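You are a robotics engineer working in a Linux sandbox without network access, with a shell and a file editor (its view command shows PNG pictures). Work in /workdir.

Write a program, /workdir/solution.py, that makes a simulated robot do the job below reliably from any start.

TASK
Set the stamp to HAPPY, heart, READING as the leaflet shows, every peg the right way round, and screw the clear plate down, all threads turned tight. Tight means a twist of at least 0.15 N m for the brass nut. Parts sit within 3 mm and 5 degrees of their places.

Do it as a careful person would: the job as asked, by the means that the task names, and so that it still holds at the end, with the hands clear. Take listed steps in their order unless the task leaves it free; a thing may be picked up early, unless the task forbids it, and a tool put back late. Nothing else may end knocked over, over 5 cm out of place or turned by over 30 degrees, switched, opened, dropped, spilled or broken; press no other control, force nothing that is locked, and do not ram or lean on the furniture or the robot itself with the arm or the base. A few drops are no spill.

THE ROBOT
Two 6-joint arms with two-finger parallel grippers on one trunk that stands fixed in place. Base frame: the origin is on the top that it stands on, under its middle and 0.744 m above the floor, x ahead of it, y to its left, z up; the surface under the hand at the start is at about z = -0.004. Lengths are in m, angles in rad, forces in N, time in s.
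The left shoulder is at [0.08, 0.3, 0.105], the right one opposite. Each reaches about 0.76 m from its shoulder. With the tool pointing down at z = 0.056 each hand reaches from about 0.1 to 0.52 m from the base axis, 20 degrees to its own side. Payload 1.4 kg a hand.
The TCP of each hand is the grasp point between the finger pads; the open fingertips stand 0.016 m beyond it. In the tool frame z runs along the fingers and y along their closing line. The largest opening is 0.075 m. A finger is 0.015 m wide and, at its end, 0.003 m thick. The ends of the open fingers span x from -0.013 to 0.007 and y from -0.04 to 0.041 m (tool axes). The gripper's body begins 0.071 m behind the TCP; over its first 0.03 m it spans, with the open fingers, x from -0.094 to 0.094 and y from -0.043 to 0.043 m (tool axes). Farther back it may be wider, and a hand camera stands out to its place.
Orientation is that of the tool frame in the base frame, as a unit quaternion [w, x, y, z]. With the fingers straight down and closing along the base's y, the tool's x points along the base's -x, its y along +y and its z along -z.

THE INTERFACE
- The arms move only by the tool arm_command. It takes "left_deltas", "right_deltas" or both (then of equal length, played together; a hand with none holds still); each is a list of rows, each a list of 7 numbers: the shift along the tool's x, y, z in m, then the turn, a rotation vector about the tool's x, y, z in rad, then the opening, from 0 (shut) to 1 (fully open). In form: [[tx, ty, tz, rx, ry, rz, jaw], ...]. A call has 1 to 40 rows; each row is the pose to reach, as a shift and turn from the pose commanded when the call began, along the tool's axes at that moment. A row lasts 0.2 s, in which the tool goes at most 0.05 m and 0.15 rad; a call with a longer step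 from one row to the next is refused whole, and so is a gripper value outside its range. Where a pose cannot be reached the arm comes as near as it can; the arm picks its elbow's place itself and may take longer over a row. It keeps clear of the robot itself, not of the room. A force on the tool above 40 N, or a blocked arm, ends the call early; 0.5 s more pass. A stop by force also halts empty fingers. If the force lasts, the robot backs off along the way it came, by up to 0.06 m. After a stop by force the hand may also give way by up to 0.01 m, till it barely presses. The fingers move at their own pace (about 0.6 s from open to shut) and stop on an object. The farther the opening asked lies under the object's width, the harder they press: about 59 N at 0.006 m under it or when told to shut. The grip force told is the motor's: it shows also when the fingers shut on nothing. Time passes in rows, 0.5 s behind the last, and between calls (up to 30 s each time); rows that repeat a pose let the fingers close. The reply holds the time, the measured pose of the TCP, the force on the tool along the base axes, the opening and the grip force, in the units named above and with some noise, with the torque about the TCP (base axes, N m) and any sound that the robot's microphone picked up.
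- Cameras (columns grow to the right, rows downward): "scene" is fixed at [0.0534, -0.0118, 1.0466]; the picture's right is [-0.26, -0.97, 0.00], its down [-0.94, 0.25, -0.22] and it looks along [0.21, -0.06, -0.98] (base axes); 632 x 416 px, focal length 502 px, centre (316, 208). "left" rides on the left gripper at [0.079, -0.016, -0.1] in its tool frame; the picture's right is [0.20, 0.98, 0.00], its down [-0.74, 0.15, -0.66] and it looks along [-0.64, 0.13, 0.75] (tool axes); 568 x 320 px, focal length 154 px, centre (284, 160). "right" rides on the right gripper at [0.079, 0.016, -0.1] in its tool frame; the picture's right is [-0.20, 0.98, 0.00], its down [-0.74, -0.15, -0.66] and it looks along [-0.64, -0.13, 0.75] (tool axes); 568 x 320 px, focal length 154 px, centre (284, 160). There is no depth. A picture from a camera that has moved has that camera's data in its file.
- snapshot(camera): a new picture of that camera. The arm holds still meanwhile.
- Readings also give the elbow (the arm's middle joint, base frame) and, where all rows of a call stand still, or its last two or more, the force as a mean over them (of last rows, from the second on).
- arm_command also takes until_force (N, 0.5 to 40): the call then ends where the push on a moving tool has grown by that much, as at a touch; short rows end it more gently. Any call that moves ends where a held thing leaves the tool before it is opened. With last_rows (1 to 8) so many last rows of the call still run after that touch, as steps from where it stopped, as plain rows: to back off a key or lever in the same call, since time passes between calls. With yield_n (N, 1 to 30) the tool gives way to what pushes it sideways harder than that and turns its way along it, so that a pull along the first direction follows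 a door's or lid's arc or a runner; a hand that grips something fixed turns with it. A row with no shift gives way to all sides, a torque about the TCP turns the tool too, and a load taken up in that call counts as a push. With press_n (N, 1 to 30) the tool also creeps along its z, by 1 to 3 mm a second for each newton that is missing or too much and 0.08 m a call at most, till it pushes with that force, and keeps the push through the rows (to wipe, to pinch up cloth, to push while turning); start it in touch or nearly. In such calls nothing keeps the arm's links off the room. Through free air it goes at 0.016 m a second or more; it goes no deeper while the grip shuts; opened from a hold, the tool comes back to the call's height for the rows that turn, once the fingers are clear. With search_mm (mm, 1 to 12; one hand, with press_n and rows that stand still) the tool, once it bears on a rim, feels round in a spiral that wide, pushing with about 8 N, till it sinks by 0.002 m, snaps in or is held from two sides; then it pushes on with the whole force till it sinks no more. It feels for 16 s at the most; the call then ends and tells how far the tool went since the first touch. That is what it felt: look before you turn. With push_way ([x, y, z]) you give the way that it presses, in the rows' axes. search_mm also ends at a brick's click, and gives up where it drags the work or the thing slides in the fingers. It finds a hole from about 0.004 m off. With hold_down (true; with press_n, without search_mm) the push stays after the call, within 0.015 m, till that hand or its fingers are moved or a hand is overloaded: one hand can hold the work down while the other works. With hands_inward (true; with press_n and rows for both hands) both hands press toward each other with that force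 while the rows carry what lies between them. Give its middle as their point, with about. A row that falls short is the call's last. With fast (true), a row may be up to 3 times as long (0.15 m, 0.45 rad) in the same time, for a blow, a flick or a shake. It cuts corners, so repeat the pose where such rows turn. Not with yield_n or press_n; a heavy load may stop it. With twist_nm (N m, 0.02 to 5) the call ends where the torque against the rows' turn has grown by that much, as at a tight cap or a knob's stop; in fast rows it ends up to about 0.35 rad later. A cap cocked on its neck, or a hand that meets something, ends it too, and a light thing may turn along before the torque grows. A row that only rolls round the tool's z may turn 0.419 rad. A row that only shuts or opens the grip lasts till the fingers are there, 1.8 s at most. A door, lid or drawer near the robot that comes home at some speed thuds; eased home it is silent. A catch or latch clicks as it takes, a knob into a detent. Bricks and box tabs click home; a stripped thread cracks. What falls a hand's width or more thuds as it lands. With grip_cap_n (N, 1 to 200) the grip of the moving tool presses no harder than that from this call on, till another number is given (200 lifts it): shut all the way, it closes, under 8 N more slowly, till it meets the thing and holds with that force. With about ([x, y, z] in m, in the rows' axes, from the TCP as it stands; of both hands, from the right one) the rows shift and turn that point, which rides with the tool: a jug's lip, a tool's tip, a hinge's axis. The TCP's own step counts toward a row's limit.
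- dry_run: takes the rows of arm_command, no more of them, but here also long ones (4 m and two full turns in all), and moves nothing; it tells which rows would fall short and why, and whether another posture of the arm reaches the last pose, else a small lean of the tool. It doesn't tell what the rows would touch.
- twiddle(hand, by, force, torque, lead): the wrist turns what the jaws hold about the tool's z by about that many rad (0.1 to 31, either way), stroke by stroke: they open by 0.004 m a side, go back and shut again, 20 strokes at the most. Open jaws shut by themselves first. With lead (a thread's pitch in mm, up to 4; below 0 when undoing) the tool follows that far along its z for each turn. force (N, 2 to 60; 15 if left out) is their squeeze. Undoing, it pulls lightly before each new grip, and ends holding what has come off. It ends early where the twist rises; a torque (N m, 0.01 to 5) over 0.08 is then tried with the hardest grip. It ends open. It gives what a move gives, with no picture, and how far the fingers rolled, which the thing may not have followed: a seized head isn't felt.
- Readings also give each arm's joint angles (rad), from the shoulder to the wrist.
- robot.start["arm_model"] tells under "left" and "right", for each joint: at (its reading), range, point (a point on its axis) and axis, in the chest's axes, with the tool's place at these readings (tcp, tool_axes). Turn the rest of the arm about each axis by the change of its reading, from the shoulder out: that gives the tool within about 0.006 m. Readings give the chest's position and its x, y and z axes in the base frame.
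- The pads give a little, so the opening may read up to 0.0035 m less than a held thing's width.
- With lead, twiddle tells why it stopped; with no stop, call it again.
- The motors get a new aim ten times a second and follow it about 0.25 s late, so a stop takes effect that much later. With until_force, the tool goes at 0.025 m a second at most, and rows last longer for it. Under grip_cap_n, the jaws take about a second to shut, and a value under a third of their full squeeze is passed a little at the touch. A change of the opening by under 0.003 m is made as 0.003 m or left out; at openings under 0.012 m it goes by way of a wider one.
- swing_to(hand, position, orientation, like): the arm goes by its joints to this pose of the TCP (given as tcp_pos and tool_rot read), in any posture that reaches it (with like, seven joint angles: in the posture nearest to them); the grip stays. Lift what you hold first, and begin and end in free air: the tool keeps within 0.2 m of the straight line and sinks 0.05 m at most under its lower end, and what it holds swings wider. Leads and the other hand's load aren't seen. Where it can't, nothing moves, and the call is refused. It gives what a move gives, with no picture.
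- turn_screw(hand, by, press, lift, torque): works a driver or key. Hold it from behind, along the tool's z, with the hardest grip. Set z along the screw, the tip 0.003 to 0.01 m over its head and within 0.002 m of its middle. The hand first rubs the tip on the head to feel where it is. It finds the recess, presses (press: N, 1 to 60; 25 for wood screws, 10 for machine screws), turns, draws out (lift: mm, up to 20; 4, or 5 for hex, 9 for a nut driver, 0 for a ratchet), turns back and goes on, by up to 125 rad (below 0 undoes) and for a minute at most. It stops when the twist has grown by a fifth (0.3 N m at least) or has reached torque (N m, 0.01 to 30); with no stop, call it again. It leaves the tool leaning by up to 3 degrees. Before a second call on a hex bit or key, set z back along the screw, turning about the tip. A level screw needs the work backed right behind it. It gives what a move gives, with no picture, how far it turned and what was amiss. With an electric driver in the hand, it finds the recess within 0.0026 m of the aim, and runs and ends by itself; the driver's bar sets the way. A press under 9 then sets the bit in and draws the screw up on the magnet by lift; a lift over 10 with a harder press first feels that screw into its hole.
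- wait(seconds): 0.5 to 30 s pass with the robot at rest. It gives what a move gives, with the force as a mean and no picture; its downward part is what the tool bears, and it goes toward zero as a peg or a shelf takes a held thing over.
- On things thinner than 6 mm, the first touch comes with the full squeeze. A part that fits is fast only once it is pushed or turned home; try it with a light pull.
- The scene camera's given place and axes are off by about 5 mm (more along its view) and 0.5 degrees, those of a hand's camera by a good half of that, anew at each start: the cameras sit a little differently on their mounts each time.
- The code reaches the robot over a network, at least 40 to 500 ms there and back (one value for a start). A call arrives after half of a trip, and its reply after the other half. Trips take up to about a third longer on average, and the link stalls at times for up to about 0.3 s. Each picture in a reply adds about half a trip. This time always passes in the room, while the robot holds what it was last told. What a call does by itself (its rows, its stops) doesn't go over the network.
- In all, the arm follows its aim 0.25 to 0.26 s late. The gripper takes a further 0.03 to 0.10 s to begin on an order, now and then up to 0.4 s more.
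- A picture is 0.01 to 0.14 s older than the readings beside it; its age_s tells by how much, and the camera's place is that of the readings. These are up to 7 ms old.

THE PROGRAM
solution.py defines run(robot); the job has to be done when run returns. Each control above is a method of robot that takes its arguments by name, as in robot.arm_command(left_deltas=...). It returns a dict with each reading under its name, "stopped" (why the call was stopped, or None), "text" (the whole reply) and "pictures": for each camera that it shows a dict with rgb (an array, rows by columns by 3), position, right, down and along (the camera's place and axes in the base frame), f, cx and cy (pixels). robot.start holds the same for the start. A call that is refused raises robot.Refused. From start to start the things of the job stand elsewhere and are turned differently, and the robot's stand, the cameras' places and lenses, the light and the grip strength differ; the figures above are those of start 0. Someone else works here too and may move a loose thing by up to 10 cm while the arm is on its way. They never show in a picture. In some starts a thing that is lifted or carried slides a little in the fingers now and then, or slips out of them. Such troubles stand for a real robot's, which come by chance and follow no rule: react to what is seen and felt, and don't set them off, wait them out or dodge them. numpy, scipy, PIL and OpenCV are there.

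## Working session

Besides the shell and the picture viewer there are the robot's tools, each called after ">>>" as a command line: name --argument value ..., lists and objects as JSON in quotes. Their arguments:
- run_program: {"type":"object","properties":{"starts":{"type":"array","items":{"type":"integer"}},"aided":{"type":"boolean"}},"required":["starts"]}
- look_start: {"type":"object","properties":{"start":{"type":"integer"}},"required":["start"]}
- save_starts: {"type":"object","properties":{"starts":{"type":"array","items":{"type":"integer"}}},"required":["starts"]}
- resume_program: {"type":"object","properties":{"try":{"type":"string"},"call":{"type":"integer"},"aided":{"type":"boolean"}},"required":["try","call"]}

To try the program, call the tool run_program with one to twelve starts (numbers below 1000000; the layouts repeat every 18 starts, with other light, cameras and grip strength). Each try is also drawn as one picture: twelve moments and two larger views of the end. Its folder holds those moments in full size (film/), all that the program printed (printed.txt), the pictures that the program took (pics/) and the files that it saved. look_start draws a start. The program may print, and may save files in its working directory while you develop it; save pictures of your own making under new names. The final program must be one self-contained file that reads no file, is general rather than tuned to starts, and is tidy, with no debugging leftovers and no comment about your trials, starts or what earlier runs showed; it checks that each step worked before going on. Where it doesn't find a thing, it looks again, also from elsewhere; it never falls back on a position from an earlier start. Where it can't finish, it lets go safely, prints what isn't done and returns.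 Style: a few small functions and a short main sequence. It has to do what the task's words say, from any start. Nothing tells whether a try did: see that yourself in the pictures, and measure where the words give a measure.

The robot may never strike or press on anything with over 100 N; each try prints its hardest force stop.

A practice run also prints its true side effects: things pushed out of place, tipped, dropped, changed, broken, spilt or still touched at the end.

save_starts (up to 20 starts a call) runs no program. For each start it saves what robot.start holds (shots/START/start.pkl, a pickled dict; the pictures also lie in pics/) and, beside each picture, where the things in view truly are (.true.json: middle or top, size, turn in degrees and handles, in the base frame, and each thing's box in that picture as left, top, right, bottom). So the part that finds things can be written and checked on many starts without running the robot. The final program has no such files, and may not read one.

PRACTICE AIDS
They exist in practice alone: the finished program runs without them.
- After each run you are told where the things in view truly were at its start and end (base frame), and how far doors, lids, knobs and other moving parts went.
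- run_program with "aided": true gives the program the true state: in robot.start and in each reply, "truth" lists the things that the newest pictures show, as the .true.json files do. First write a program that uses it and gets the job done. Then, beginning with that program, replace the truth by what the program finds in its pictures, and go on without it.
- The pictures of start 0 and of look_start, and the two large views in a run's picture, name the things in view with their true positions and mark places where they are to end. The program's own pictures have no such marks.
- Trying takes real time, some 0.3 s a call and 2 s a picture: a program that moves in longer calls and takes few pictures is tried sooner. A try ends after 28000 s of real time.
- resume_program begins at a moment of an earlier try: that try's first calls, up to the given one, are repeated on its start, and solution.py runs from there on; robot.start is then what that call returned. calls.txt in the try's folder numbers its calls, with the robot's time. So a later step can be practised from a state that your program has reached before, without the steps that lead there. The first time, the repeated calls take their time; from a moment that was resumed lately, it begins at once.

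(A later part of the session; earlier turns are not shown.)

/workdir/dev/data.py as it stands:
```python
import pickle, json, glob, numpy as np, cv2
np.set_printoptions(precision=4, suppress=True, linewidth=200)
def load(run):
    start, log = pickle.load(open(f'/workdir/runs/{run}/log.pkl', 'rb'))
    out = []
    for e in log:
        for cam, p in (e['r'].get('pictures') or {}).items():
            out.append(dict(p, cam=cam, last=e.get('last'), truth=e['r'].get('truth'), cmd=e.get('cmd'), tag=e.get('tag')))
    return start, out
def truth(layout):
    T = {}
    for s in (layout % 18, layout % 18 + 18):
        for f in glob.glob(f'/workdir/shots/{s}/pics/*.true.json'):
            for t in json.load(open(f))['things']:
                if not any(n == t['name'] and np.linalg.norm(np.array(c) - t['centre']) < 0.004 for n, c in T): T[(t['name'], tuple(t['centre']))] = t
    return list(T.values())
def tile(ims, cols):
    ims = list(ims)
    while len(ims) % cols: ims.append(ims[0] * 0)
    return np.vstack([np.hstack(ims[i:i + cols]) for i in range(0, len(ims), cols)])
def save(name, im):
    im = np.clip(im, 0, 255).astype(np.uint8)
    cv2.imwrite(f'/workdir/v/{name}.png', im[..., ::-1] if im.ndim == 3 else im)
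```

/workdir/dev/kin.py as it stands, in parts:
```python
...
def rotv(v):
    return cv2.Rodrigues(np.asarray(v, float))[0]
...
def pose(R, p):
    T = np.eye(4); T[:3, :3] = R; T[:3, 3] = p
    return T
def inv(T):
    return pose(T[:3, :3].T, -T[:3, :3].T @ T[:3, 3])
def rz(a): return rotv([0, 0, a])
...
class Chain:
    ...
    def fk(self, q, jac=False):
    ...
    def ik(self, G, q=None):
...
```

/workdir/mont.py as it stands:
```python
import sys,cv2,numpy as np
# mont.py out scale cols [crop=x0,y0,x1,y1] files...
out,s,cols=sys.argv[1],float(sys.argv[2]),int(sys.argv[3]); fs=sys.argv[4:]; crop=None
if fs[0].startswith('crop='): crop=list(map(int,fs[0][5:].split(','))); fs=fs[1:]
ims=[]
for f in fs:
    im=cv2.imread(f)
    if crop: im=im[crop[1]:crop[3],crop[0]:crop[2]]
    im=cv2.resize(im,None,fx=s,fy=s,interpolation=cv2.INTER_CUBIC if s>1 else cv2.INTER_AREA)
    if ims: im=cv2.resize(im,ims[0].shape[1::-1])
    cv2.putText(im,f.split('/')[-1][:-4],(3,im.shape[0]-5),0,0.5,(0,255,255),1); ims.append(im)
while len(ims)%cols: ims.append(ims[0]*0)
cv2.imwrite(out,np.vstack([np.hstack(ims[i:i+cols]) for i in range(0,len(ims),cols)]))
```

View /workdir/v/a.png

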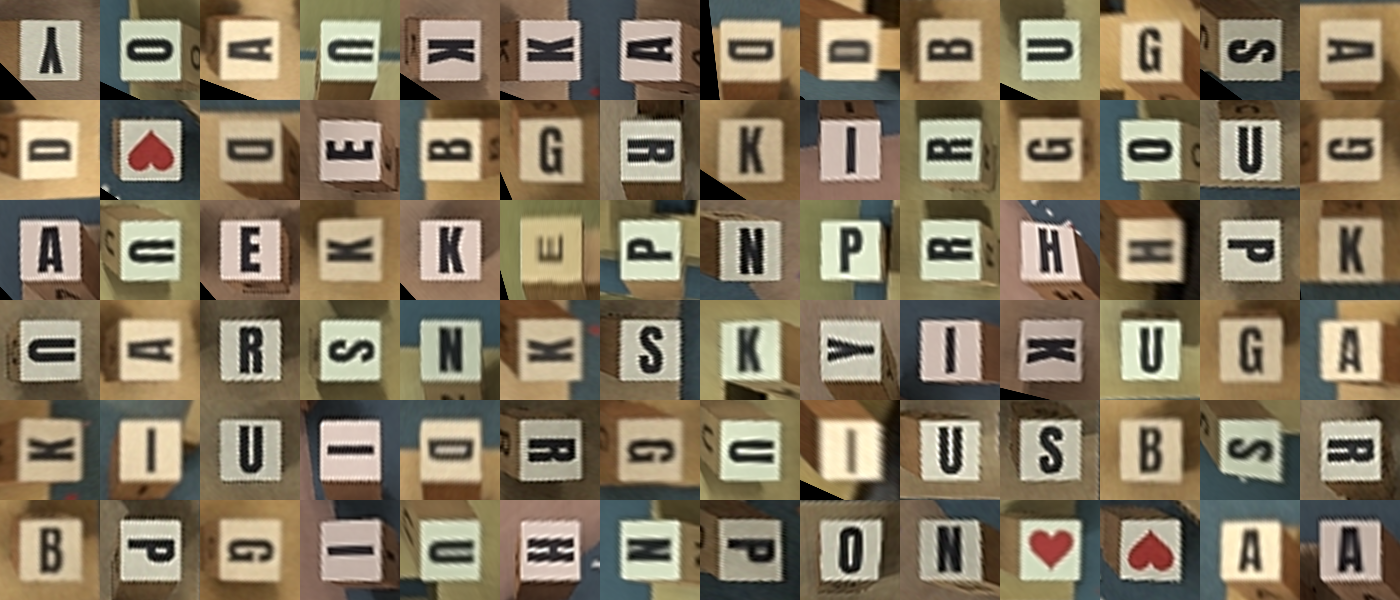

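```bash
cd /workdir/dev; cat > vis.py <<'E'
from kin import *
# Pen strokes of each glyph: digit pairs (column 0..8, row 0..9), strokes parted by blanks.
STROKES = {
    "A": [[(-1.25, -6), (-.1, 5.5)], [(1.25, -6), (.1, 5.5)], [(-.8, -2.8), (.8, -2.8)]],
    "B": [[(-1, -6), (-1, 6)], [(-1, 5), (.3, 5), (.8, 4), (.8, 1.5), (.2, .3), (-1, .3)], [(.2, .3), (1, -1.2), (1, -4), (.4, -5), (-1, -5)]],
    "D": [[(-1, -6), (-1, 6)], [(-1, 5), (.4, 5), (1, 3.7), (1, -3.7), (.4, -5), (-1, -5)]],
    "E": [[(-.8, -6), (-.8, 6)], [(-.8, 5), (1, 5)], [(-.8, .1), (.6, .1)], [(-.8, -5), (1, -5)]],
    "G": [[(1, 2.6), (1, 3.8), (.5, 5), (-.5, 5), (-1, 3.8), (-1, -3.8), (-.5, -5), (.5, -5), (1, -3.8), (1, -.4), (.4, -.4)]],
    "H": [[(-1, -6), (-1, 6)], [(1, -6), (1, 6)], [(-1, 0), (1, 0)]],
    "I": [[(0, -6), (0, 6)]],
    "K": [[(-1, -6), (-1, 6)], [(1.1, 6), (-.9, -1.2)], [(0, .8), (1.2, -6)]],
    "N": [[(-1.1, -6), (-1.1, 6)], [(1.1, -6), (1.1, 6)], [(-.9, 5.5), (.9, -5.5)]],
    "O": [[(1, 3.8), (.5, 5), (-.5, 5), (-1, 3.8), (-1, -3.8), (-.5, -5), (.5, -5), (1, -3.8), (1, 3.8)]],
    "P": [[(-.9, -6), (-.9, 6)], [(-.9, 5), (.5, 5), (1, 3.8), (1, .9), (.5, -.3), (-.9, -.3)]],
    "R": [[(-1, -6), (-1, 6)], [(-1, 5), (.4, 5), (.9, 4), (.9, 1.2), (.3, 0), (-1, 0)], [(.3, 0), (.9, -1.4), (1, -6)]],
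    "S": [[(1, 3.4), (.5, 5), (-.5, 5), (-1, 3.6), (-.8, 2), (.8, -1.8), (1, -3.6), (.5, -5), (-.5, -5), (-1, -3.2)]],
    "U": [[(-1, 6), (-1, -3.8), (-.5, -5), (.5, -5), (1, -3.8), (1, 6)]],
    "Y": [[(-1.2, 6), (0, -.8), (1.2, 6)], [(0, -.8), (0, -6)]],
}
TEX, REACH = 64, 0.8
def glyph_sheet():
    n = 8 * TEX; k = n / (2 * REACH); out = {}
    def px(p): return np.int32(np.round(n / 2 - 0.5 + k * np.array(p)))
    for name, strokes in STROKES.items():
        im = np.zeros((n, n), np.float32)
        cv2.polylines(im, [px(np.array(s) * [0.118, 0.061]) for s in strokes], False, 1, int(0.118 * k))
        im[np.abs(np.arange(n) - n / 2 + .5) > 0.365 * k] = 0
        out[name] = im
    t = np.linspace(0, 2 * np.pi, 60)
    heart = np.c_[16 * np.sin(t) ** 3, 13 * np.cos(t) - 5 * np.cos(2 * t) - 2 * np.cos(3 * t) - np.cos(4 * t) + 2.5]
    out["*"] = cv2.fillPoly(np.zeros((n, n), np.float32), [px(heart * 0.0245)], 1)
    return {c: cv2.resize(im, (TEX, TEX), interpolation=cv2.INTER_AREA) for c, im in out.items()}
GLYPHS = glyph_sheet()
NAMES = list(GLYPHS)
GLYPHS["?"] = np.mean([GLYPHS[c] for c in NAMES], 0); GLYPHS["?"] = (GLYPHS["?"] + GLYPHS["?"][::-1, ::-1]) / 2
_g = (np.arange(TEX) - TEX / 2 + 0.5) * 2 * REACH / TEX
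GX, GY = np.meshgrid(_g, _g)
FACE = (np.maximum(abs(GX), abs(GY)) < 0.5).astype(np.float32)
TEX_TO_LABEL = np.array([[2 * REACH / TEX, 0, _g[0]], [0, 2 * REACH / TEX, _g[0]], [0, 0, 1]])
RIM = np.dstack([(1 - FACE) * (np.round(np.arctan2(GY, GX + 1e-6) / (np.pi / 2)) % 4 == k) for k in range(4)]).astype(np.float32)
SQUARE = np.array([[-.5, -.5], [.5, -.5], [.5, .5], [-.5, .5]])

def apply(T, X):
    return np.asarray(X) @ T[:3, :3].T + T[:3, 3]
def warp(H, P):
    Q = np.asarray(P) @ H[:, :2].T + H[:, 2]
    return Q[..., :2] / Q[..., 2:]

class View:
    def __init__(self, pic):
        self.rgb = pic["rgb"].astype(np.float32)
        self.white = self.rgb.min(2)
        self.K = np.array([[pic["f"], 0, pic["cx"] - 0.5], [0, pic["f"], pic["cy"] - 0.5], [0, 0, 1]])
        self.T = self.told = pose(Rot.from_matrix(np.array([pic["right"], pic["down"], pic["along"]]).T).as_matrix(), pic["position"])
    def plane(self, T, size=1.0):
        M = self.K @ (inv(self.T) @ T)[:3]
        return M[:, [0, 1, 3]] * [size, size, 1]
    def project(self, X):
        Q = apply(inv(self.T), X) @ self.K.T
        return Q[..., :2] / np.maximum(Q[..., 2:], 1e-3)
    def rays(self, uv):
        uv = np.asarray(uv, float)
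        d = np.concatenate([uv, np.ones_like(uv[..., :1])], -1) @ np.linalg.inv(self.K).T @ self.T[:3, :3].T
        return d / np.linalg.norm(d, axis=-1, keepdims=True)
    def hit(self, uv, z):
        d = self.rays(uv)
        return self.T[:3, 3] + d * (z - self.T[2, 3]) / np.minimum(d[..., 2:], -0.05)
    def top_down(self, image, z, half, step):
        n = int(2 * half / step)
        c = self.T[:3, 3]
        T = pose(np.eye(3), [c[0] - half, c[1] - half, z])
        H = self.plane(T, step)
        g = np.dstack(np.meshgrid(np.arange(n), np.arange(n))).astype(np.float32)
        Q = g @ H[:, :2].T + H[:, 2]
        uv = np.where(Q[..., 2:] > 0.01, Q[..., :2] / np.maximum(Q[..., 2:], 0.01), -9).astype(np.float32)
        return cv2.remap(image, uv, None, cv2.INTER_LINEAR, borderMode=cv2.BORDER_REPLICATE), T

def drawn(tex, H, box, blur):
    x0, y0, w, h = box
    M = np.array([[3, 0, 1 - 3 * x0], [0, 3, 1 - 3 * y0], [0, 0, 1]]) @ H @ TEX_TO_LABEL
    im = cv2.warpPerspective(tex, M, (3 * w, 3 * h), borderMode=cv2.BORDER_REPLICATE)
    return cv2.GaussianBlur(im, (0, 0), 3 * blur)[1::3, 1::3].reshape(h * w, -1)

def align_label(view, H, name, blur=0.65, rounds=5):
    """Fit the label's map into the picture; gives the map, the share left unexplained and the contrast."""
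    for it in range(rounds + 1):
        quad = warp(H, SQUARE)
        x0, y0 = np.maximum(quad.min(0) - 3, 0).astype(int)
        x1, y1 = np.minimum(quad.max(0) + 5, view.white.shape[::-1]).astype(int)
        if not (6 < x1 - x0 < 90 and 6 < y1 - y0 < 90): return None
        box = (x0, y0, x1 - x0, y1 - y0)
        seen = view.white[y0:y1, x0:x1].ravel()
        rim = drawn(RIM, H, box, blur); face = 1 - rim.sum(1)
        B = np.c_[face, drawn(GLYPHS[name], H, box, blur), rim]
        near = cv2.dilate(face.reshape(y1 - y0, -1), np.ones((3, 3))).ravel()
        w = np.where(near > 0.3, 0.3 + 0.7 * face, 0)
        c = np.linalg.solve((B.T * w) @ B + 1e-3 * np.eye(6), (B.T * w) @ seen)
        model = B @ c; r = seen - model
        if it == rounds: break
        gy, gx = (g.ravel() for g in np.gradient(model.reshape(y1 - y0, -1)))
        mid = quad.mean(0)
        x, y = (g.ravel() for g in np.meshgrid(np.arange(x0, x1) - mid[0], np.arange(y0, y1) - mid[1]))
        J = -np.c_[gx * x, gx * y, gx, gy * x, gy * y, gy]
        w = w / (1 + (r / (0.25 * abs(c[0]) + 1)) ** 2)
        d = 0.85 * np.linalg.solve((J.T * w) @ J + np.diag([2e3, 2e3, 30] * 2), (J.T * w) @ r).reshape(2, 3)
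        d[:, 2] -= d[:, :2] @ mid
        H = (np.eye(3) + np.vstack([d, [0, 0, 0]])) @ H
    inner = face > 0.9
    if inner.sum() < 20 or c[0] <= 0: return None
    miss = np.sqrt(np.mean(r[inner] ** 2)) / (np.std(model[inner]) + 1)
    return dict(H=H, name=name, miss=miss, ink=-c[1] / c[0], rim=np.sort(c[2:])[-2] / c[0], white=c[0], box=box, inner=inner, rest=r + B[:, 1] * c[1], area=face.sum())

QUARTER = np.array([[0., -1, 0], [1, 0, 0], [0, 0, 1]])
TURNED = [(c, k) for c in NAMES for k in range(4)]
STACKS = [np.dstack([np.rot90(GLYPHS[c], -k) for k in range(4)]) for c in NAMES]
def read_label(view, H, blur=0.65):
    fit = align_label(view, H, "?", blur, 3)
    if fit is None or fit["ink"] < 0.25 or fit["rim"] > 0.9: return None
    G = np.hstack([drawn(s, fit["H"], fit["box"], blur) for s in STACKS])[fit["inner"]]
    G = G - G.mean(0)
    score = -(fit["rest"][fit["inner"]] @ G) / (np.linalg.norm(G, axis=0) + 1e-6)
    order = [TURNED[i] for i in np.argsort(-score) if not (TURNED[i][0] in "HINOS" and TURNED[i][1] > 1)]
    fits = [align_label(view, fit["H"] @ np.linalg.matrix_power(QUARTER, k), c, blur, 4) for c, k in order[:4]]
    fits = sorted((f for f in fits if f), key=lambda f: f["miss"])
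    if len(fits) < 2: return None
    fits[0]["lead"] = fits[1]["miss"] / fits[0]["miss"]; fits[0]["second"] = fits[1]["name"]
    return fits[0]

def standing_labels(view, z, side=0.0165, blur=0.65):
    step = 0.0014
    flat, T = view.top_down(view.white, z, 0.26, step)
    tex = 0.4 + 0.6 * FACE - 0.85 * GLYPHS["?"]
    n = 17; scores = []
    yaws = np.radians(np.arange(0, 180, 15))
    for a in yaws:
        M = np.array([[side / step, 0, n // 2], [0, side / step, n // 2], [0, 0, 1]]) @ rz(a)
        scores.append(cv2.matchTemplate(flat, drawn(tex, M, (0, 0, n, n), 0.7).reshape(n, n), cv2.TM_CCOEFF_NORMED))
    best = np.max(scores, 0); which = np.argmax(scores, 0)
    out = []
    for y, x in zip(*np.nonzero((best > 0.5) & (best == cv2.dilate(best, np.ones((9, 9)))))):
        P = pose(rz(yaws[which[y, x]]), apply(T, [(x + n // 2) * step, (y + n // 2) * step, 0]))
        fit = read_label(view, view.plane(P, side), blur)
        if fit: fit["ncc"] = best[y, x]; out.append(fit)
    return out
E
cat > b2.py <<'E'
from data import *
from vis import *
import time,sys
run=sys.argv[1]
start,P=load(run); res=[]; t=time.time(); ims=[]
for i,p in enumerate(P[:-1]):
    v=View(p); L=standing_labels(v,0.04); res.append(L)
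    if i%12==3:
        im=cv2.resize(p['rgb'],None,fx=1.5,fy=1.5)
        for f in L:
            q=(warp(f['H'],SQUARE)+.5)*1.5; ok=f['miss']<0.45
            cv2.polylines(im,[np.int32(q)],True,(0,255,0) if ok else (255,0,0)); cv2.putText(im,'%s%.2f/%.1f'%(f['name'],f['miss'],f['lead']),np.int32(q.max(0)),0,0.4,(255,255,0) if ok else (255,0,0))
        ims.append(im[:330])
print(time.time()-t, sum(map(len,res)))
pickle.dump(res,open(f'/tmp/lab_{run}.pkl','wb'))
save('a',tile(ims,2))
E
export OMP_NUM_THREADS=1 OPENBLAS_NUM_THREADS=1; python3 b2.py 004_start0
```

```text
8.952419519424438 495
```

View /workdir/v/a.png

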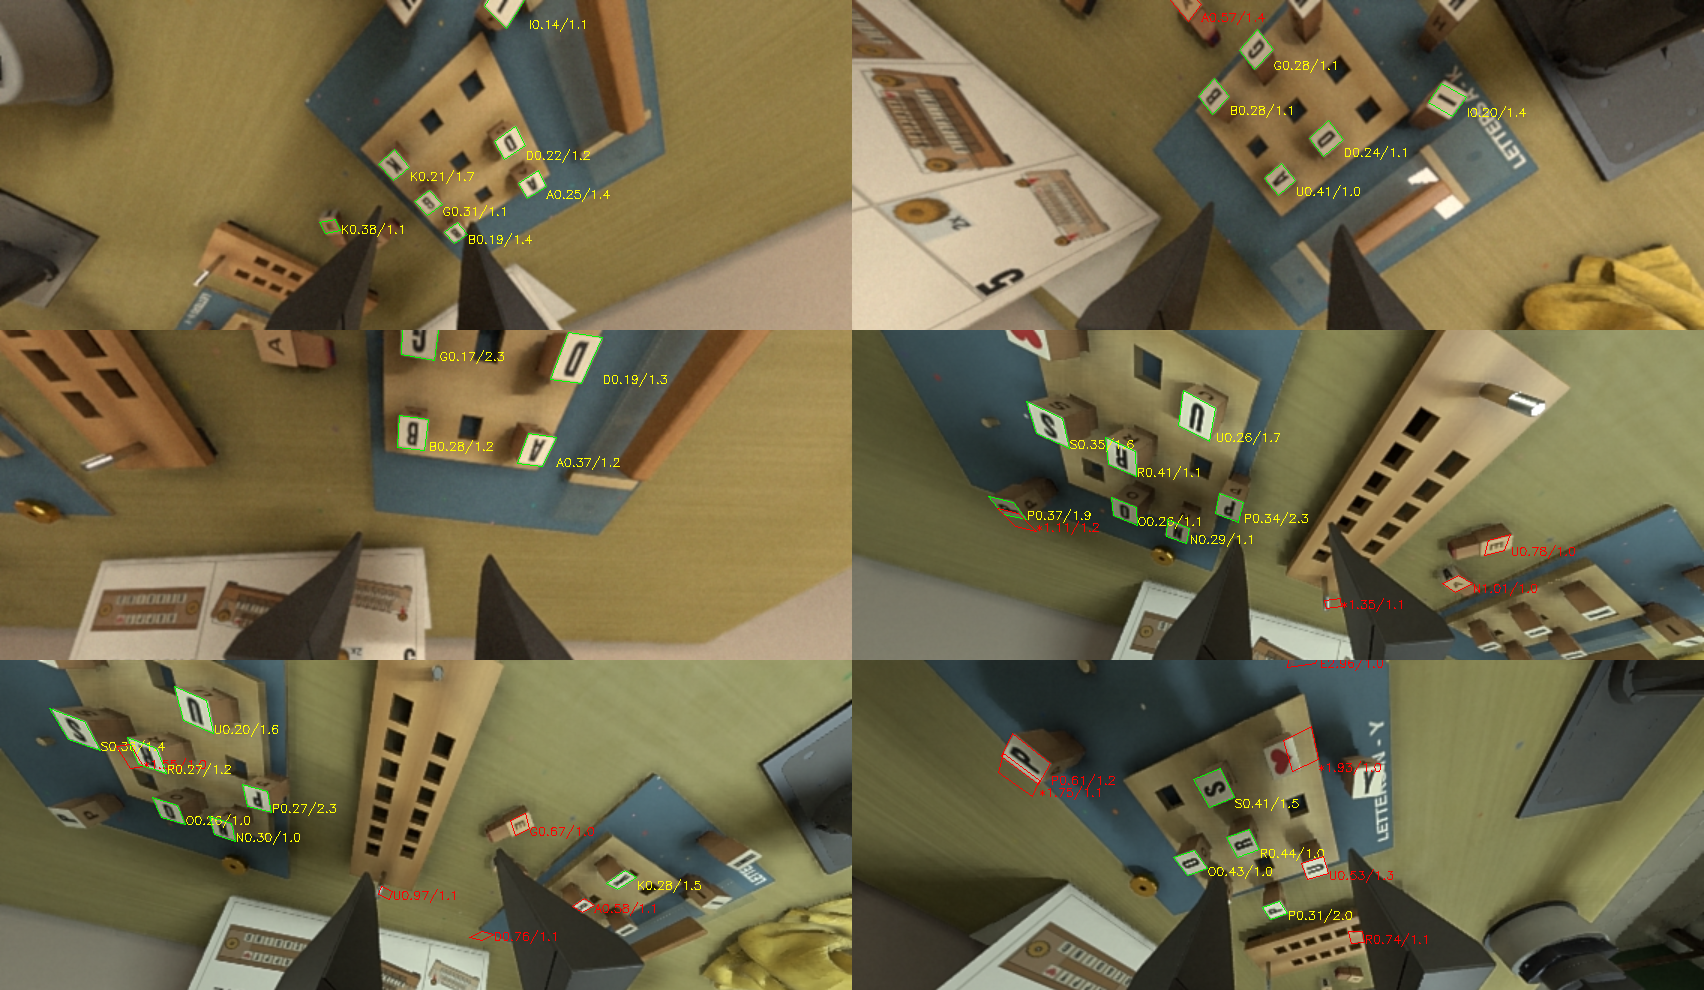

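```bash
cd /workdir/dev; python3 - <<'E'
s=open('vis.py').read()
a=s.index('def standing_labels')
s=s[:a]+'''def standing_labels(view, z, side=0.0165, blur=0.65):
    step = 0.0014
    flat, T = view.top_down(view.white, z, 0.26, step)
    n = 17; scores = []
    kinds = [(c, np.radians(a)) for c, angles in (("?", range(0, 180, 15)), ("I", range(0, 180, 15)), ("*", range(0, 360, 30))) for a in angles]
    for c, a in kinds:
        tex = 0.4 + 0.6 * FACE - 0.85 * GLYPHS[c]
        M = np.array([[side / step, 0, n // 2], [0, side / step, n // 2], [0, 0, 1]]) @ rz(a)
        scores.append(cv2.matchTemplate(flat, drawn(tex, M, (0, 0, n, n), 0.7).reshape(n, n), cv2.TM_CCOEFF_NORMED))
    best = np.max(scores, 0); which = np.argmax(scores, 0)
    out = []
    for y, x in zip(*np.nonzero((best > 0.5) & (best == cv2.dilate(best, np.ones((9, 9)))))):
        c, a = kinds[which[y, x]]
        P = pose(rz(a), apply(T, [(x + n // 2) * step, (y + n // 2) * step, 0]))
        fit = read_label(view, view.plane(P, side), blur, c)
        if fit: fit["ncc"] = best[y, x]; out.append(fit)
    return out
'''
s=s.replace('''def read_label(view, H, blur=0.65):
    fit = align_label(view, H, "?", blur, 3)''','''def read_label(view, H, blur=0.65, first="?"):
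    fit = align_label(view, H, first, blur, 3)''')
open('vis.py','w').write(s)
E
export OMP_NUM_THREADS=1 OPENBLAS_NUM_THREADS=1; echo 0 4 16 8 | xargs -n1 -P2 sh -c 'python3 b2.py 004_start$0'
cat > b3.py <<'E'
from data import *
from vis import *
import collections
acc=collections.defaultdict(list)
for s in (0,4,16,8):
    run=f'004_start{s}'; start,P=load(run); res=pickle.load(open(f'/tmp/lab_{run}.pkl','rb'))
    D=[]
    for p,L in zip(P,res):
        v=View(p)
        for f in L:
            q=warp(f['H'],SQUARE)
            if f['miss']<0.5 and f['area']>230 and q.min()>2 and q[:,0].max()<565 and f['rim']<0.7: D.append((v,f,v.hit(warp(f['H'],[0,0]),0.042),p['cam']))
    for v,f,X,cam in D:
        votes=collections.Counter(g['name'] for _,g,Y,c in D if c==cam and np.linalg.norm(X-Y)<0.018)
        if votes.most_common(1)[0][0]==f['name'] and votes[f['name']]>1:
            M=f['H']@TEX_TO_LABEL@np.array([[.5,0,-.25],[0,.5,-.25],[0,0,1]])
            acc[f['name']].append(cv2.warpPerspective(v.white,M,(128,128),flags=cv2.WARP_INVERSE_MAP|cv2.INTER_CUBIC)/f['white'])
avg={c:np.mean(a,0) for c,a in acc.items()}; print({c:len(a) for c,a in acc.items()})
pickle.dump(avg,open('/tmp/avg.pkl','wb'))
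ims=[]
for h in (NAMES[:8],NAMES[8:]):
    ims+=[avg[c][::-1]*230 for c in h]+[cv2.GaussianBlur(cv2.resize(0.35+0.65*FACE-0.85*GLYPHS[c],(128,128)),(0,0),2.3)[::-1]*230 for c in h]
save('a',tile(ims,8))
E
python3 b3.py
```

```text
16.383127689361572 799
17.063091039657593 919
16.45875120162964 774
17.66102385520935 895
{'I': 30, 'B': 29, 'A': 8, 'H': 30, 'D': 19, 'K': 22, 'G': 20, '*': 39, 'S': 25, 'R': 40, 'O': 28, 'N': 8, 'U': 51, 'P': 57, 'Y': 34, 'E': 16}
```

View /workdir/v/a.png

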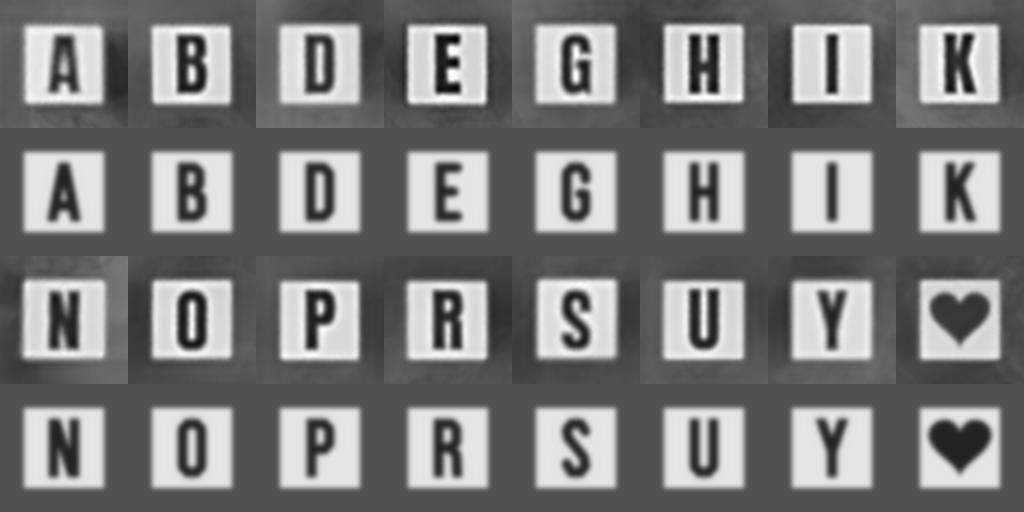

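```bash
cd /workdir/dev; export OMP_NUM_THREADS=1 OPENBLAS_NUM_THREADS=1; cat > b4.py <<'E'
from data import *
import vis
from vis import *
from scipy.optimize import least_squares
from scipy.special import erf
avg=pickle.load(open('/tmp/avg.pkl','rb'))
n=512;k=n/1.6
g=(np.arange(128)-63.5)/80; X,Y=np.meshgrid(g,g)
first=not isinstance(STROKES['A'][0][0],int)
S={c:[np.round(np.array(s)*[11.8,6.1]).astype(int) if first else np.array(s).reshape(-1,2) for s in st] for c,st in STROKES.items()}
def draw(st,pen=12.5,cut=36.5):
    im=np.zeros((n,n),np.uint8)
    cv2.polylines(im,[np.int32(np.round(n/2-.5+k*s/100)) for s in st],False,255,int(round(pen*k/100)))
    im[np.abs(np.arange(n)-n/2+.5)>cut/100*k]=0
    return cv2.resize(im.astype(np.float32)/255,(128,128),interpolation=cv2.INTER_AREA)
m=(abs(X)<.38)&(abs(Y)<.45)
face=((abs(X)<.5)&(abs(Y)<.5)).astype(np.float32)
def cost(gl,a):
    t=0.35+.65*face-.85*gl
    B=np.c_[cv2.GaussianBlur(t,(0,0),2.3)[m],cv2.GaussianBlur(t,(0,0),5)[m],np.ones(m.sum()),cv2.GaussianBlur(face,(0,0),4)[m]]
    c=np.linalg.lstsq(B,a[m],rcond=None)[0]; return np.std(B@c-a[m])
# re-centre on the outline
for c,a in avg.items():
    e=[]
    for prof in (a[40:88].mean(0), np.r_[a.T[30:42],a.T[86:98]].mean(0)):
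        d=np.diff(prof); x=(g[1:]+g[:-1])/2
        for sg in (-1,1):
            w=np.maximum(-sg*d,0)**2*(abs(x-sg*.5)<.08); e.append((w*x).sum()/w.sum())
    M=np.array([[e[1]-e[0],0,0],[0,e[3]-e[2],0.]]); M[:,2]=63.5+80*np.array([e[0]+e[1],e[2]+e[3]])/2-M[:,:2]@[63.5,63.5]
    avg[c]=cv2.warpAffine(a,M,(128,128),flags=cv2.WARP_INVERSE_MAP|cv2.INTER_CUBIC,borderMode=cv2.BORDER_REPLICATE)
    print(c,np.round(e,3),end='; ')
pen,cut=12.5,36.5
for rnd in range(2):
    for c,st in S.items():
        best=cost(draw(st,pen,cut),avg[c]); b0=best
        for it in range(3):
            for s in st:
                for i in range(len(s)):
                    for j in (0,1):
                        for d in (1,-1):
                            s[i,j]+=d; v=cost(draw(st,pen,cut),avg[c])
                            if v<best-1e-4: best=v; break
                            s[i,j]-=d
        print(c,round(b0,3),round(best,3),end='; ')
    _,pen,cut=min((sum(cost(draw(S[c],p,u),avg[c]) for c in S),p,u) for p in (11.9,12.5,13.1,13.7) for u in (35.5,36,36.5,37,37.5)); print(pen,cut)
for c,st in S.items(): print(f'    "{c}":',[tuple(s.ravel().tolist()) for s in st],',')
t=np.linspace(0,2*np.pi,60)
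def heart(sx,sy,o):
    h=np.c_[16*np.sin(t)**3*sx,(13*np.cos(t)-5*np.cos(2*t)-2*np.cos(3*t)-np.cos(4*t)+o)*sy]
    return cv2.resize(cv2.fillPoly(np.zeros((n,n),np.float32),[np.int32(np.round(n/2-.5+k*h))],1),(128,128),interpolation=cv2.INTER_AREA)
m=(abs(X)<.45)&(abs(Y)<.45)
print(min((cost(heart(sx,sy,o),avg['*']),sx,sy,o) for sx in (.023,.0235,.024,.0245,.025) for sy in (.023,.0235,.024,.0245,.025) for o in (2,2.25,2.5,2.75,3)))
pickle.dump(S,open('/tmp/S.pkl','wb'))
E
python3 b4.py
```

```text
I [-0.49   0.494 -0.49   0.489]; B [-0.497  0.487 -0.501  0.478]; A [-0.49   0.494 -0.497  0.479]; H [-0.498  0.491 -0.482  0.493]; D [-0.502  0.499 -0.496  0.492]; K [-0.502  0.487 -0.489  0.487]; G [-0.503  0.496 -0.495  0.489]; * [-0.499  0.502 -0.498  0.501]; S [-0.488  0.509 -0.481  0.507]; R [-0.51   0.491 -0.497  0.485]; O [-0.497  0.499 -0.482  0.498]; N [-0.511  0.514 -0.486  0.5  ]; U [-0.506  0.5   -0.494  0.487]; P [-0.497  0.491 -0.5    0.482]; Y [-0.501  0.5   -0.494  0.492]; E [-0.504  0.485 -0.501  0.483]; A 0.105 0.053; B 0.101 0.043; D 0.049 0.024; E 0.099 0.062; G 0.073 0.04; H 0.09 0.06; I 0.033 0.033; K 0.102 0.067; N 0.077 0.036; O 0.069 0.039; P 0.08 0.045; R 0.1 0.043; S 0.124 0.05; U 0.067 0.051; Y 0.036 0.023; 13.1 37.5
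A 0.055 0.042; B 0.039 0.035; D 0.023 0.022; E 0.05 0.049; G 0.043 0.037; H 0.047 0.042; I 0.02 0.02; K 0.055 0.05; N 0.041 0.04; O 0.03 0.028; P 0.036 0.035; R 0.037 0.033; S 0.049 0.034; U 0.04 0.039; Y 0.025 0.022; 13.1 37.5
    "A": [(-14, -37, -5, 39), (14, -38, 5, 37), (-9, -18, 9, -18)] ,
    "B": [(-11, -34, -11, 37), (-13, 34, 7, 34, 12, 26, 10, 11, 3, 5, -12, 5), (5, 4, 12, -4, 12, -24, 6, -30, -11, -28)] ,
    "D": [(-11, -37, -11, 37), (-12, 33, 7, 32, 12, 24, 11, -25, 7, -30, -12, -31)] ,
    "E": [(-7, -37, -8, 37), (-9, 33, 10, 32), (-8, 3, 10, 3), (-9, -28, 11, -30)] ,
    "G": [(12, 19, 11, 25, 6, 32, -6, 31, -11, 24, -11, -24, -7, -31, 12, -31, 12, -26, 12, 0, 6, -1)] ,
    "H": [(-11, -37, -11, 37), (12, -37, 12, 37), (-11, -5, 12, -5)] ,
    "I": [(0, -37, 0, 37)] ,
    "K": [(-11, -37, -11, 37), (13, 37, -5, -8), (3, 8, 14, -39)] ,
    "N": [(-12, -37, -11, 34), (11, -36, 12, 37), (-11, 33, 10, -35)] ,
    "O": [(12, 22, 7, 29, -4, 30, -11, 25, -12, -25, -7, -33, 8, -32, 11, -26, 11, 24)] ,
    "P": [(-10, -37, -11, 37), (-11, 32, 9, 32, 13, 23, 12, 5, 3, 0, -10, 2)] ,
    "R": [(-10, -37, -11, 37), (-11, 31, 9, 33, 13, 22, 10, 9, 0, 4, -11, 6), (7, 3, 12, -7, 11, -37)] ,
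    "S": [(11, 15, 7, 29, -7, 30, -12, 22, -12, 9, 7, -13, 11, -20, 7, -33, -6, -34, -12, -24)] ,
    "U": [(-11, 37, -11, -23, -7, -30, 6, -31, 12, -22, 12, 37)] ,
    "Y": [(-13, 41, 0, -10, 13, 39), (0, -5, 0, -37)] ,
(np.float64(0.0162995895698018), 0.0235, 0.024, 2.25)
```

```bash
cd /workdir/dev; export OMP_NUM_THREADS=1 OPENBLAS_NUM_THREADS=1; python3 - <<'E'
s=open('vis.py').read()
a=s.index('# Pen strokes'); b=s.index('TEX, REACH')
s=s[:a]+'''STROKES = {
    "A": [(-14, -37, -5, 37), (14, -37, 5, 37), (-9, -18, 9, -18)],
    "B": [(-11, -37, -11, 37), (-11, 32, 7, 32, 11, 25, 10, 10, 3, 3, -11, 3), (5, 3, 12, -5, 12, -25, 6, -31, -11, -30)],
    "D": [(-11, -37, -11, 37), (-11, 31, 7, 31, 12, 24, 12, -24, 7, -31, -11, -31)],
    "E": [(-8, -37, -8, 37), (-8, 31, 11, 31), (-8, 2, 9, 2), (-8, -30, 11, -30)],
    "G": [(11, 19, 11, 25, 6, 31, -6, 31, -11, 24, -11, -24, -7, -31, 9, -31, 12, -26, 12, -1, 6, -1)],
    "H": [(-12, -37, -12, 37), (12, -37, 12, 37), (-12, 0, 12, 0)],
    "I": [(0, -37, 0, 37)],
    "K": [(-11, -37, -11, 37), (13, 37, -5, -8), (3, 8, 14, -38)],
    "N": [(-12, -37, -12, 37), (12, -37, 12, 37), (-10, 34, 10, -34)],
    "O": [(11, 24, 7, 31, -7, 31, -11, 24, -11, -24, -7, -31, 7, -31, 11, -24, 11, 24)],
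    "P": [(-10, -37, -10, 37), (-10, 31, 8, 31, 12, 23, 12, 5, 5, 0, -10, 0)],
    "R": [(-11, -37, -11, 37), (-11, 31, 8, 31, 12, 22, 10, 8, 0, 3, -11, 3), (6, 2, 11, -7, 11, -37)],
    "S": [(11, 19, 7, 31, -7, 31, -11, 23, -11, 12, 10, -11, 11, -22, 7, -31, -7, -31, -11, -20)],
    "U": [(-11, 37, -11, -23, -7, -31, 7, -31, 11, -23, 11, 37)],
    "Y": [(-13, 39, 0, -9, 13, 39), (0, -5, 0, -37)],
}
'''+s[b:]
s=s.replace('px(np.array(s) * [0.118, 0.061])','px(np.reshape(s, (-1, 2)) / 100)').replace('int(0.118 * k)','int(0.13 * k)').replace('0.365 * k','0.372 * k').replace('+ 2.5]','+ 2.25]').replace('0.0245','0.0238')
s=s.replace('''        c = np.linalg.solve((B.T * w) @ B + 1e-3 * np.eye(6), (B.T * w) @ seen)
        model = B @ c; r = seen - model
''','''        c = np.linalg.solve((B.T * w) @ B + 1e-3 * np.eye(6), (B.T * w) @ seen)
        plain = (B @ c).reshape(y1 - y0, -1)
        B = np.c_[B, (plain - cv2.GaussianBlur(plain, (0, 0), 1.2)).ravel()]
        c = np.linalg.solve((B.T * w) @ B + np.diag([1e-3] * 6 + [300]), (B.T * w) @ seen)
        model = B @ c; r = seen - model
''').replace('rest=r + B[:, 1] * c[1]','rest=seen - plain.ravel() + B[:, 1] * c[1], sharp=c[6]').replace('np.sort(c[2:])','np.sort(c[2:6])')
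open('vis.py','w').write(s)
E
echo 0 4 16 8 | xargs -n1 -P2 sh -c 'python3 b2.py 004_start$0'
cat > b5.py <<'E'
# free-pose bundle adjustment -> camera error model
from data import *
from vis import *
import sys,collections
from scipy.optimize import least_squares
def getobs(s,side):
    run=f'004_start{s}'; start,P=load(run); res=pickle.load(open(f'/tmp/lab_{run}.pkl','rb'))
    tr=[t for t in truth(s) if 'peg' in t['name'] and t['tilt']<3]
    ch=Chain(start,side); V=[]; O=[]; marks=[]
    for p,L in zip(P,res):
        if p['cam']!=side: continue
        v=View(p); r=p['last']; v.qr=np.array(r[side+'_joint angles'])[[0,1,3,4,5,6]]
        v.tool=pose(Rot.from_quat(r[side+'_tool_rot'],scalar_first=True).as_matrix(),r[side+'_tcp_pos']); v.cmd=p['cmd']; v.w=r[side+'_grip_width']
        V.append(v)
        for f in L:
            q=warp(f['H'],SQUARE)
            if f['miss']<0.4 and f['area']>90 and q.min()>1 and q[:,0].max()<566 and f['rim']<0.7 and f['ink']>0.55:
                X=v.hit(warp(f['H'],[0,0]),0.042)
                O.append((len(V)-1,f,X))
    return ch,V,O,tr
if __name__=='__main__':
  for s in (0,4,16,8):
    for side in ('left','right'):
        ch,V,O,tr=getobs(s,side)
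        M=[inv(v.tool)@v.told for v in V]; mount=pose(Rot.from_matrix([m[:3,:3] for m in M]).mean().as_matrix(),np.mean([m[:3,3] for m in M],0))
        for v in V: v.q=ch.ik(v.told@inv(mount),v.qr); v.qc=ch.ik(v.cmd,v.qr)
        print(s,side,len(O),'mount',mount[:3,3],'fk err mm',np.std([ch.fk(v.qr)[:3,3]-v.tool[:3,3] for v in V],0)*1e3,'miss',np.median([f['miss'] for _,f,_ in O]).round(2),'sharp',np.median([f['sharp'] for _,f,_ in O]).round(2))
        # clusters
        C=[]
        for o in sorted(O,key=lambda o:-o[1]['area']):
            for c in C:
                if c[0][1]['name']==o[1]['name'] and np.linalg.norm(np.mean([k[2] for k in c],0)-o[2])<0.022: c.append(o); break
            else: C.append([o])
        C=[c for c in C if len(c)>3]
        vi=np.array([o[0] for c in C for o in c]); li=np.array([j for j,c in enumerate(C) for o in c]); uv=np.array([warp(o[1]['H'],[0,0]) for c in C for o in c])
        X0=np.array([np.mean([o[2] for o in c],0) for c in C]); anchor=[]
        for j,c in enumerate(C):
            nm={'*':'heart peg'}.get(c[0][1]['name'],'letter %s peg'%c[0][1]['name'].lower())
            t=[t for t in tr if t['name']==nm and np.linalg.norm(X0[j,:2]-t['centre'][:2])<0.02]
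            if t: anchor.append((j,t[0]['centre'][:2]+[t[0]['foot_top_z'][1]]))
        aj=[a for a,_ in anchor]; aX=np.array([b for _,b in anchor]); n=len(V)
        def resid(cams,X,k1=0,df=0):
            R=np.array([c[:3,:3] for c in cams])[vi]; p=np.array([c[:3,3] for c in cams])[vi]
            Q=np.einsum('nij,ni->nj',R,X[li]-p); x=Q[:,:2]/Q[:,2:]; x=x*(1+df+k1*(x**2).sum(1,keepdims=True))
            return np.r_[(x*V[0].K[0,0]+V[0].K[:2,2]-uv).ravel()/0.2,(X[aj]-aX).ravel()/0.0004]
        def free(x):
            d=x[:6*n].reshape(-1,6); return np.r_[resid([v.told@pose(rotv(e[:3]),e[3:]) for v,e in zip(V,d)],X0+x[6*n:-2].reshape(-1,3),*x[-2:]),(d/[.1,.1,.1,.02,.02,.02]).ravel()]
        r=least_squares(free,np.zeros(6*n+X0.size+2),loss='soft_l1',x_scale=0.01); print('  free rms px',np.median(abs(r.fun[:uv.size]))*.2*1.48,'k1,df',r.x[-2:],len(C),len(anchor))
        def lever(q):
            T,J=ch.fk(q,True); return J[2]+np.cross(J[3:].T,-0.1*T[:3,2])[:,2]
        for v in V: v.g=lever(v.q)
        for mode in (0,1,2,3):
            def model(x):
                Mx=mount@pose(rotv(x[:3]),x[3:6])
                cams=[ch.fk(v.q+x[6:12]+(mode>0)*x[12:18]*v.g+(mode>1)*x[18:24]*np.tanh((v.qc-v.q)/0.002)+(mode>2)*x[24:30]*np.tanh(v.g/0.01))@Mx for v in V]
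                return np.r_[resid(cams,X0+x[30:].reshape(-1,3)),x[:30]/([.006]*3+[.003]*3+[.05]*6+[.2]*6+[.01]*12)]
            r=least_squares(model,np.zeros(30+X0.size),loss='soft_l1',x_scale=0.01); x=r.x
            print('  mode',mode,'rms px %.2f'%(np.median(abs(r.fun[:uv.size]))*.2*1.48),'anch mm %.2f'%(np.std(r.fun[uv.size:-30])*.4),end='')
        print('\n    cam',np.degrees(x[:3]).round(1),(x[3:6]*1e3).round(1),'off',np.degrees(x[6:12]).round(1),'sag',x[12:18].round(3),'dir',np.degrees(x[18:24]).round(2),'play',np.degrees(x[24:30]).round(2))
E
python3 b5.py
```

```text
16.874187469482422 632
17.48197841644287 711
13.295217514038086 454
15.326048135757446 630
0 left 119 mount [ 0.0785 -0.0164 -0.1   ] fk err mm [0.2142 0.1956 0.2382] miss 0.18 sharp 0.54
  free rms px 0.007279751139214739 k1,df [0.     0.0006] 7 4
  mode 0 rms px 0.55 anch mm 5.08  mode 1 rms px 0.47 anch mm 5.08  mode 2 rms px 0.28 anch mm 4.46  mode 3 rms px 0.29 anch mm 4.43
    cam [-0.1  0.   0. ] [ 0.6 -6.4  1.2] off [ 1.2 -0.1 -0.3  2.1  1.5 -2.2] sag [-0.    -0.013 -0.    -0.174 -0.205 -0.019] dir [-0.12 -0.09 -0.02 -0.11 -0.05 -0.03] play [-0.    0.    0.01  0.04  0.07 -0.15]
0 right 116 mount [ 0.078   0.0161 -0.1009] fk err mm [0.2505 0.2046 0.2407] miss 0.2 sharp 0.91
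  free rms px 0.012645308411259321 k1,df [ 0.0002 -0.0029] 9 7
  mode 0 rms px 0.46 anch mm 3.84  mode 1 rms px 0.43 anch mm 1.62  mode 2 rms px 0.28 anch mm 2.02  mode 3 rms px 0.26 anch mm 2.15
    cam [ 0.3 -0.3 -0.1] [-2.9  2.   3.8] off [ 0.2 -2.4  1.5 -1.7  0.4  1.4] sag [ 0.    -0.114  0.089 -0.239 -0.165  0.192] dir [-0.11  0.03  0.01 -0.11 -0.05 -0.04] play [ 0.    0.07 -0.05  0.07 -0.07 -0.22]
4 left 74 mount [ 0.0786 -0.0163 -0.1   ] fk err mm [0.2236 0.1998 0.207 ] miss 0.27 sharp 1.16
  free rms px 0.013052238971076236 k1,df [-0.0015 -0.0066] 9 7
  mode 0 rms px 0.24 anch mm 0.66  mode 1 rms px 0.22 anch mm 0.54  mode 2 rms px 0.16 anch mm 0.61  mode 3 rms px 0.16 anch mm 0.61
    cam [0.2 0.1 0.1] [-0.1  3.2 -0.9] off [ 1.7 -0.9  0.7 -0.7  3.2  0.1] sag [-0.    -0.044  0.05  -0.149 -0.093 -0.032] dir [-0.13  0.01 -0.01 -0.06 -0.07 -0.05] play [-0.    0.03 -0.03  0.02  0.05 -0.03]
4 right 151 mount [ 0.078   0.0162 -0.1009] fk err mm [0.2803 0.2337 0.1686] miss 0.2 sharp 0.23
  free rms px 0.020255641073391076 k1,df [ 0.     -0.0026] 10 6
  mode 0 rms px 0.55 anch mm 5.96  mode 1 rms px 0.44 anch mm 4.23  mode 2 rms px 0.15 anch mm 5.26  mode 3 rms px 0.14 anch mm 5.21
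    cam [-0.1 -0.1 -0.2] [ 1.6 -1.8 -1.4] off [ 1.4  0.9 -1.   3.1  2.1 -1.7] sag [ 0.     0.041 -0.034 -0.031 -0.041  0.016] dir [-0.14 -0.13 -0.03 -0.11 -0.08 -0.01] play [-0.   -0.03  0.04 -0.07 -0.1  -0.03]
16 left 27 mount [ 0.0786 -0.0164 -0.1   ] fk err mm [0.1937 0.2182 0.1966] miss 0.34 sharp 1.25
  free rms px 0.00039799579531290874 k1,df [ 0.002  -0.0093] 2 1
  mode 0 rms px 0.32 anch mm 4.87  mode 1 rms px 0.33 anch mm 4.31  mode 2 rms px 0.07 anch mm 0.23  mode 3 rms px 0.05 anch mm 0.14
    cam [0.1 0.3 0.4] [-0.8 -1.1 -0.8] off [  1.3   6.  -10.4   2.9   1.2  -2.9] sag [-0.     0.273 -0.539  0.601 -0.236 -0.02 ] dir [-0.37  0.06  0.15  0.05 -0.08 -0.14] play [-0.   -0.11  0.11 -0.38  0.06 -0.29]
16 right 183 mount [ 0.078   0.0161 -0.1009] fk err mm [0.2183 0.2484 0.213 ] miss 0.2 sharp 0.36
  free rms px 0.021227798181146226 k1,df [-0.0001 -0.0019] 8 5
  mode 0 rms px 0.64 anch mm 2.33  mode 1 rms px 0.61 anch mm 2.41  mode 2 rms px 0.25 anch mm 1.44  mode 3 rms px 0.24 anch mm 1.69
    cam [ 0.4 -0.2 -0.1] [-0.5 -6.3 -3.5] off [ 0.4  0.5 -0.5  1.2  1.6  0.5] sag [-0.     0.019 -0.002 -0.137 -0.143  0.15 ] dir [-0.17 -0.15  0.   -0.09 -0.05 -0.04] play [ 0.   -0.02  0.02  0.12  0.01 -0.22]
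8 left 51 mount [ 0.0787 -0.0164 -0.0999] fk err mm [0.2492 0.2187 0.1906] miss 0.27 sharp 1.17
  free rms px 0.005733715947089024 k1,df [0.0006 0.0031] 7 5
  mode 0 rms px 0.43 anch mm 2.97  mode 1 rms px 0.39 anch mm 1.62  mode 2 rms px 0.25 anch mm 1.06  mode 3 rms px 0.24 anch mm 1.00
    cam [0.4 0.1 0.2] [-0.9 -2.8 -3.6] off [ 0.   1.2 -2.2  1.1 -0.8 -5.7] sag [ 0.     0.085 -0.127  0.007 -0.21   0.233] dir [-0.16 -0.09 -0.02 -0.09 -0.06 -0.17] play [-0.   -0.04  0.07 -0.22  0.14  0.22]
8 right 90 mount [ 0.078   0.0161 -0.1008] fk err mm [0.2552 0.1899 0.2059] miss 0.29 sharp 1.2
  free rms px 0.0064514912378005815 k1,df [0.0027 0.0031] 8 6
  mode 0 rms px 0.40 anch mm 0.46  mode 1 rms px 0.36 anch mm 0.24  mode 2 rms px 0.23 anch mm 0.43  mode 3 rms px 0.15 anch mm 0.44
    cam [ 0.6 -0.2 -0.1] [ 0.2 -1.4 -0.3] off [ 0.2 -1.4  0.7 -0.1  0.7  1.9] sag [-0.    -0.083  0.06  -0.257 -0.22   0.062] dir [-0.16 -0.07  0.02 -0.05 -0.09 -0.01] play [-0.    0.05 -0.03  0.17 -0.03  0.02]
```

```bash
cd /workdir; python3 mont.py v/a.png 1.6 2 crop=0,0,568,220 $(ls runs/004_start16/pics/*left.png | sed -n '3p;8p;12p;20p') $(ls runs/004_start4/pics/*left.png | sed -n '3p') $(ls runs/004_start16/pics/*right.png | sed -n '8p')
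```

```text
(no output)
```

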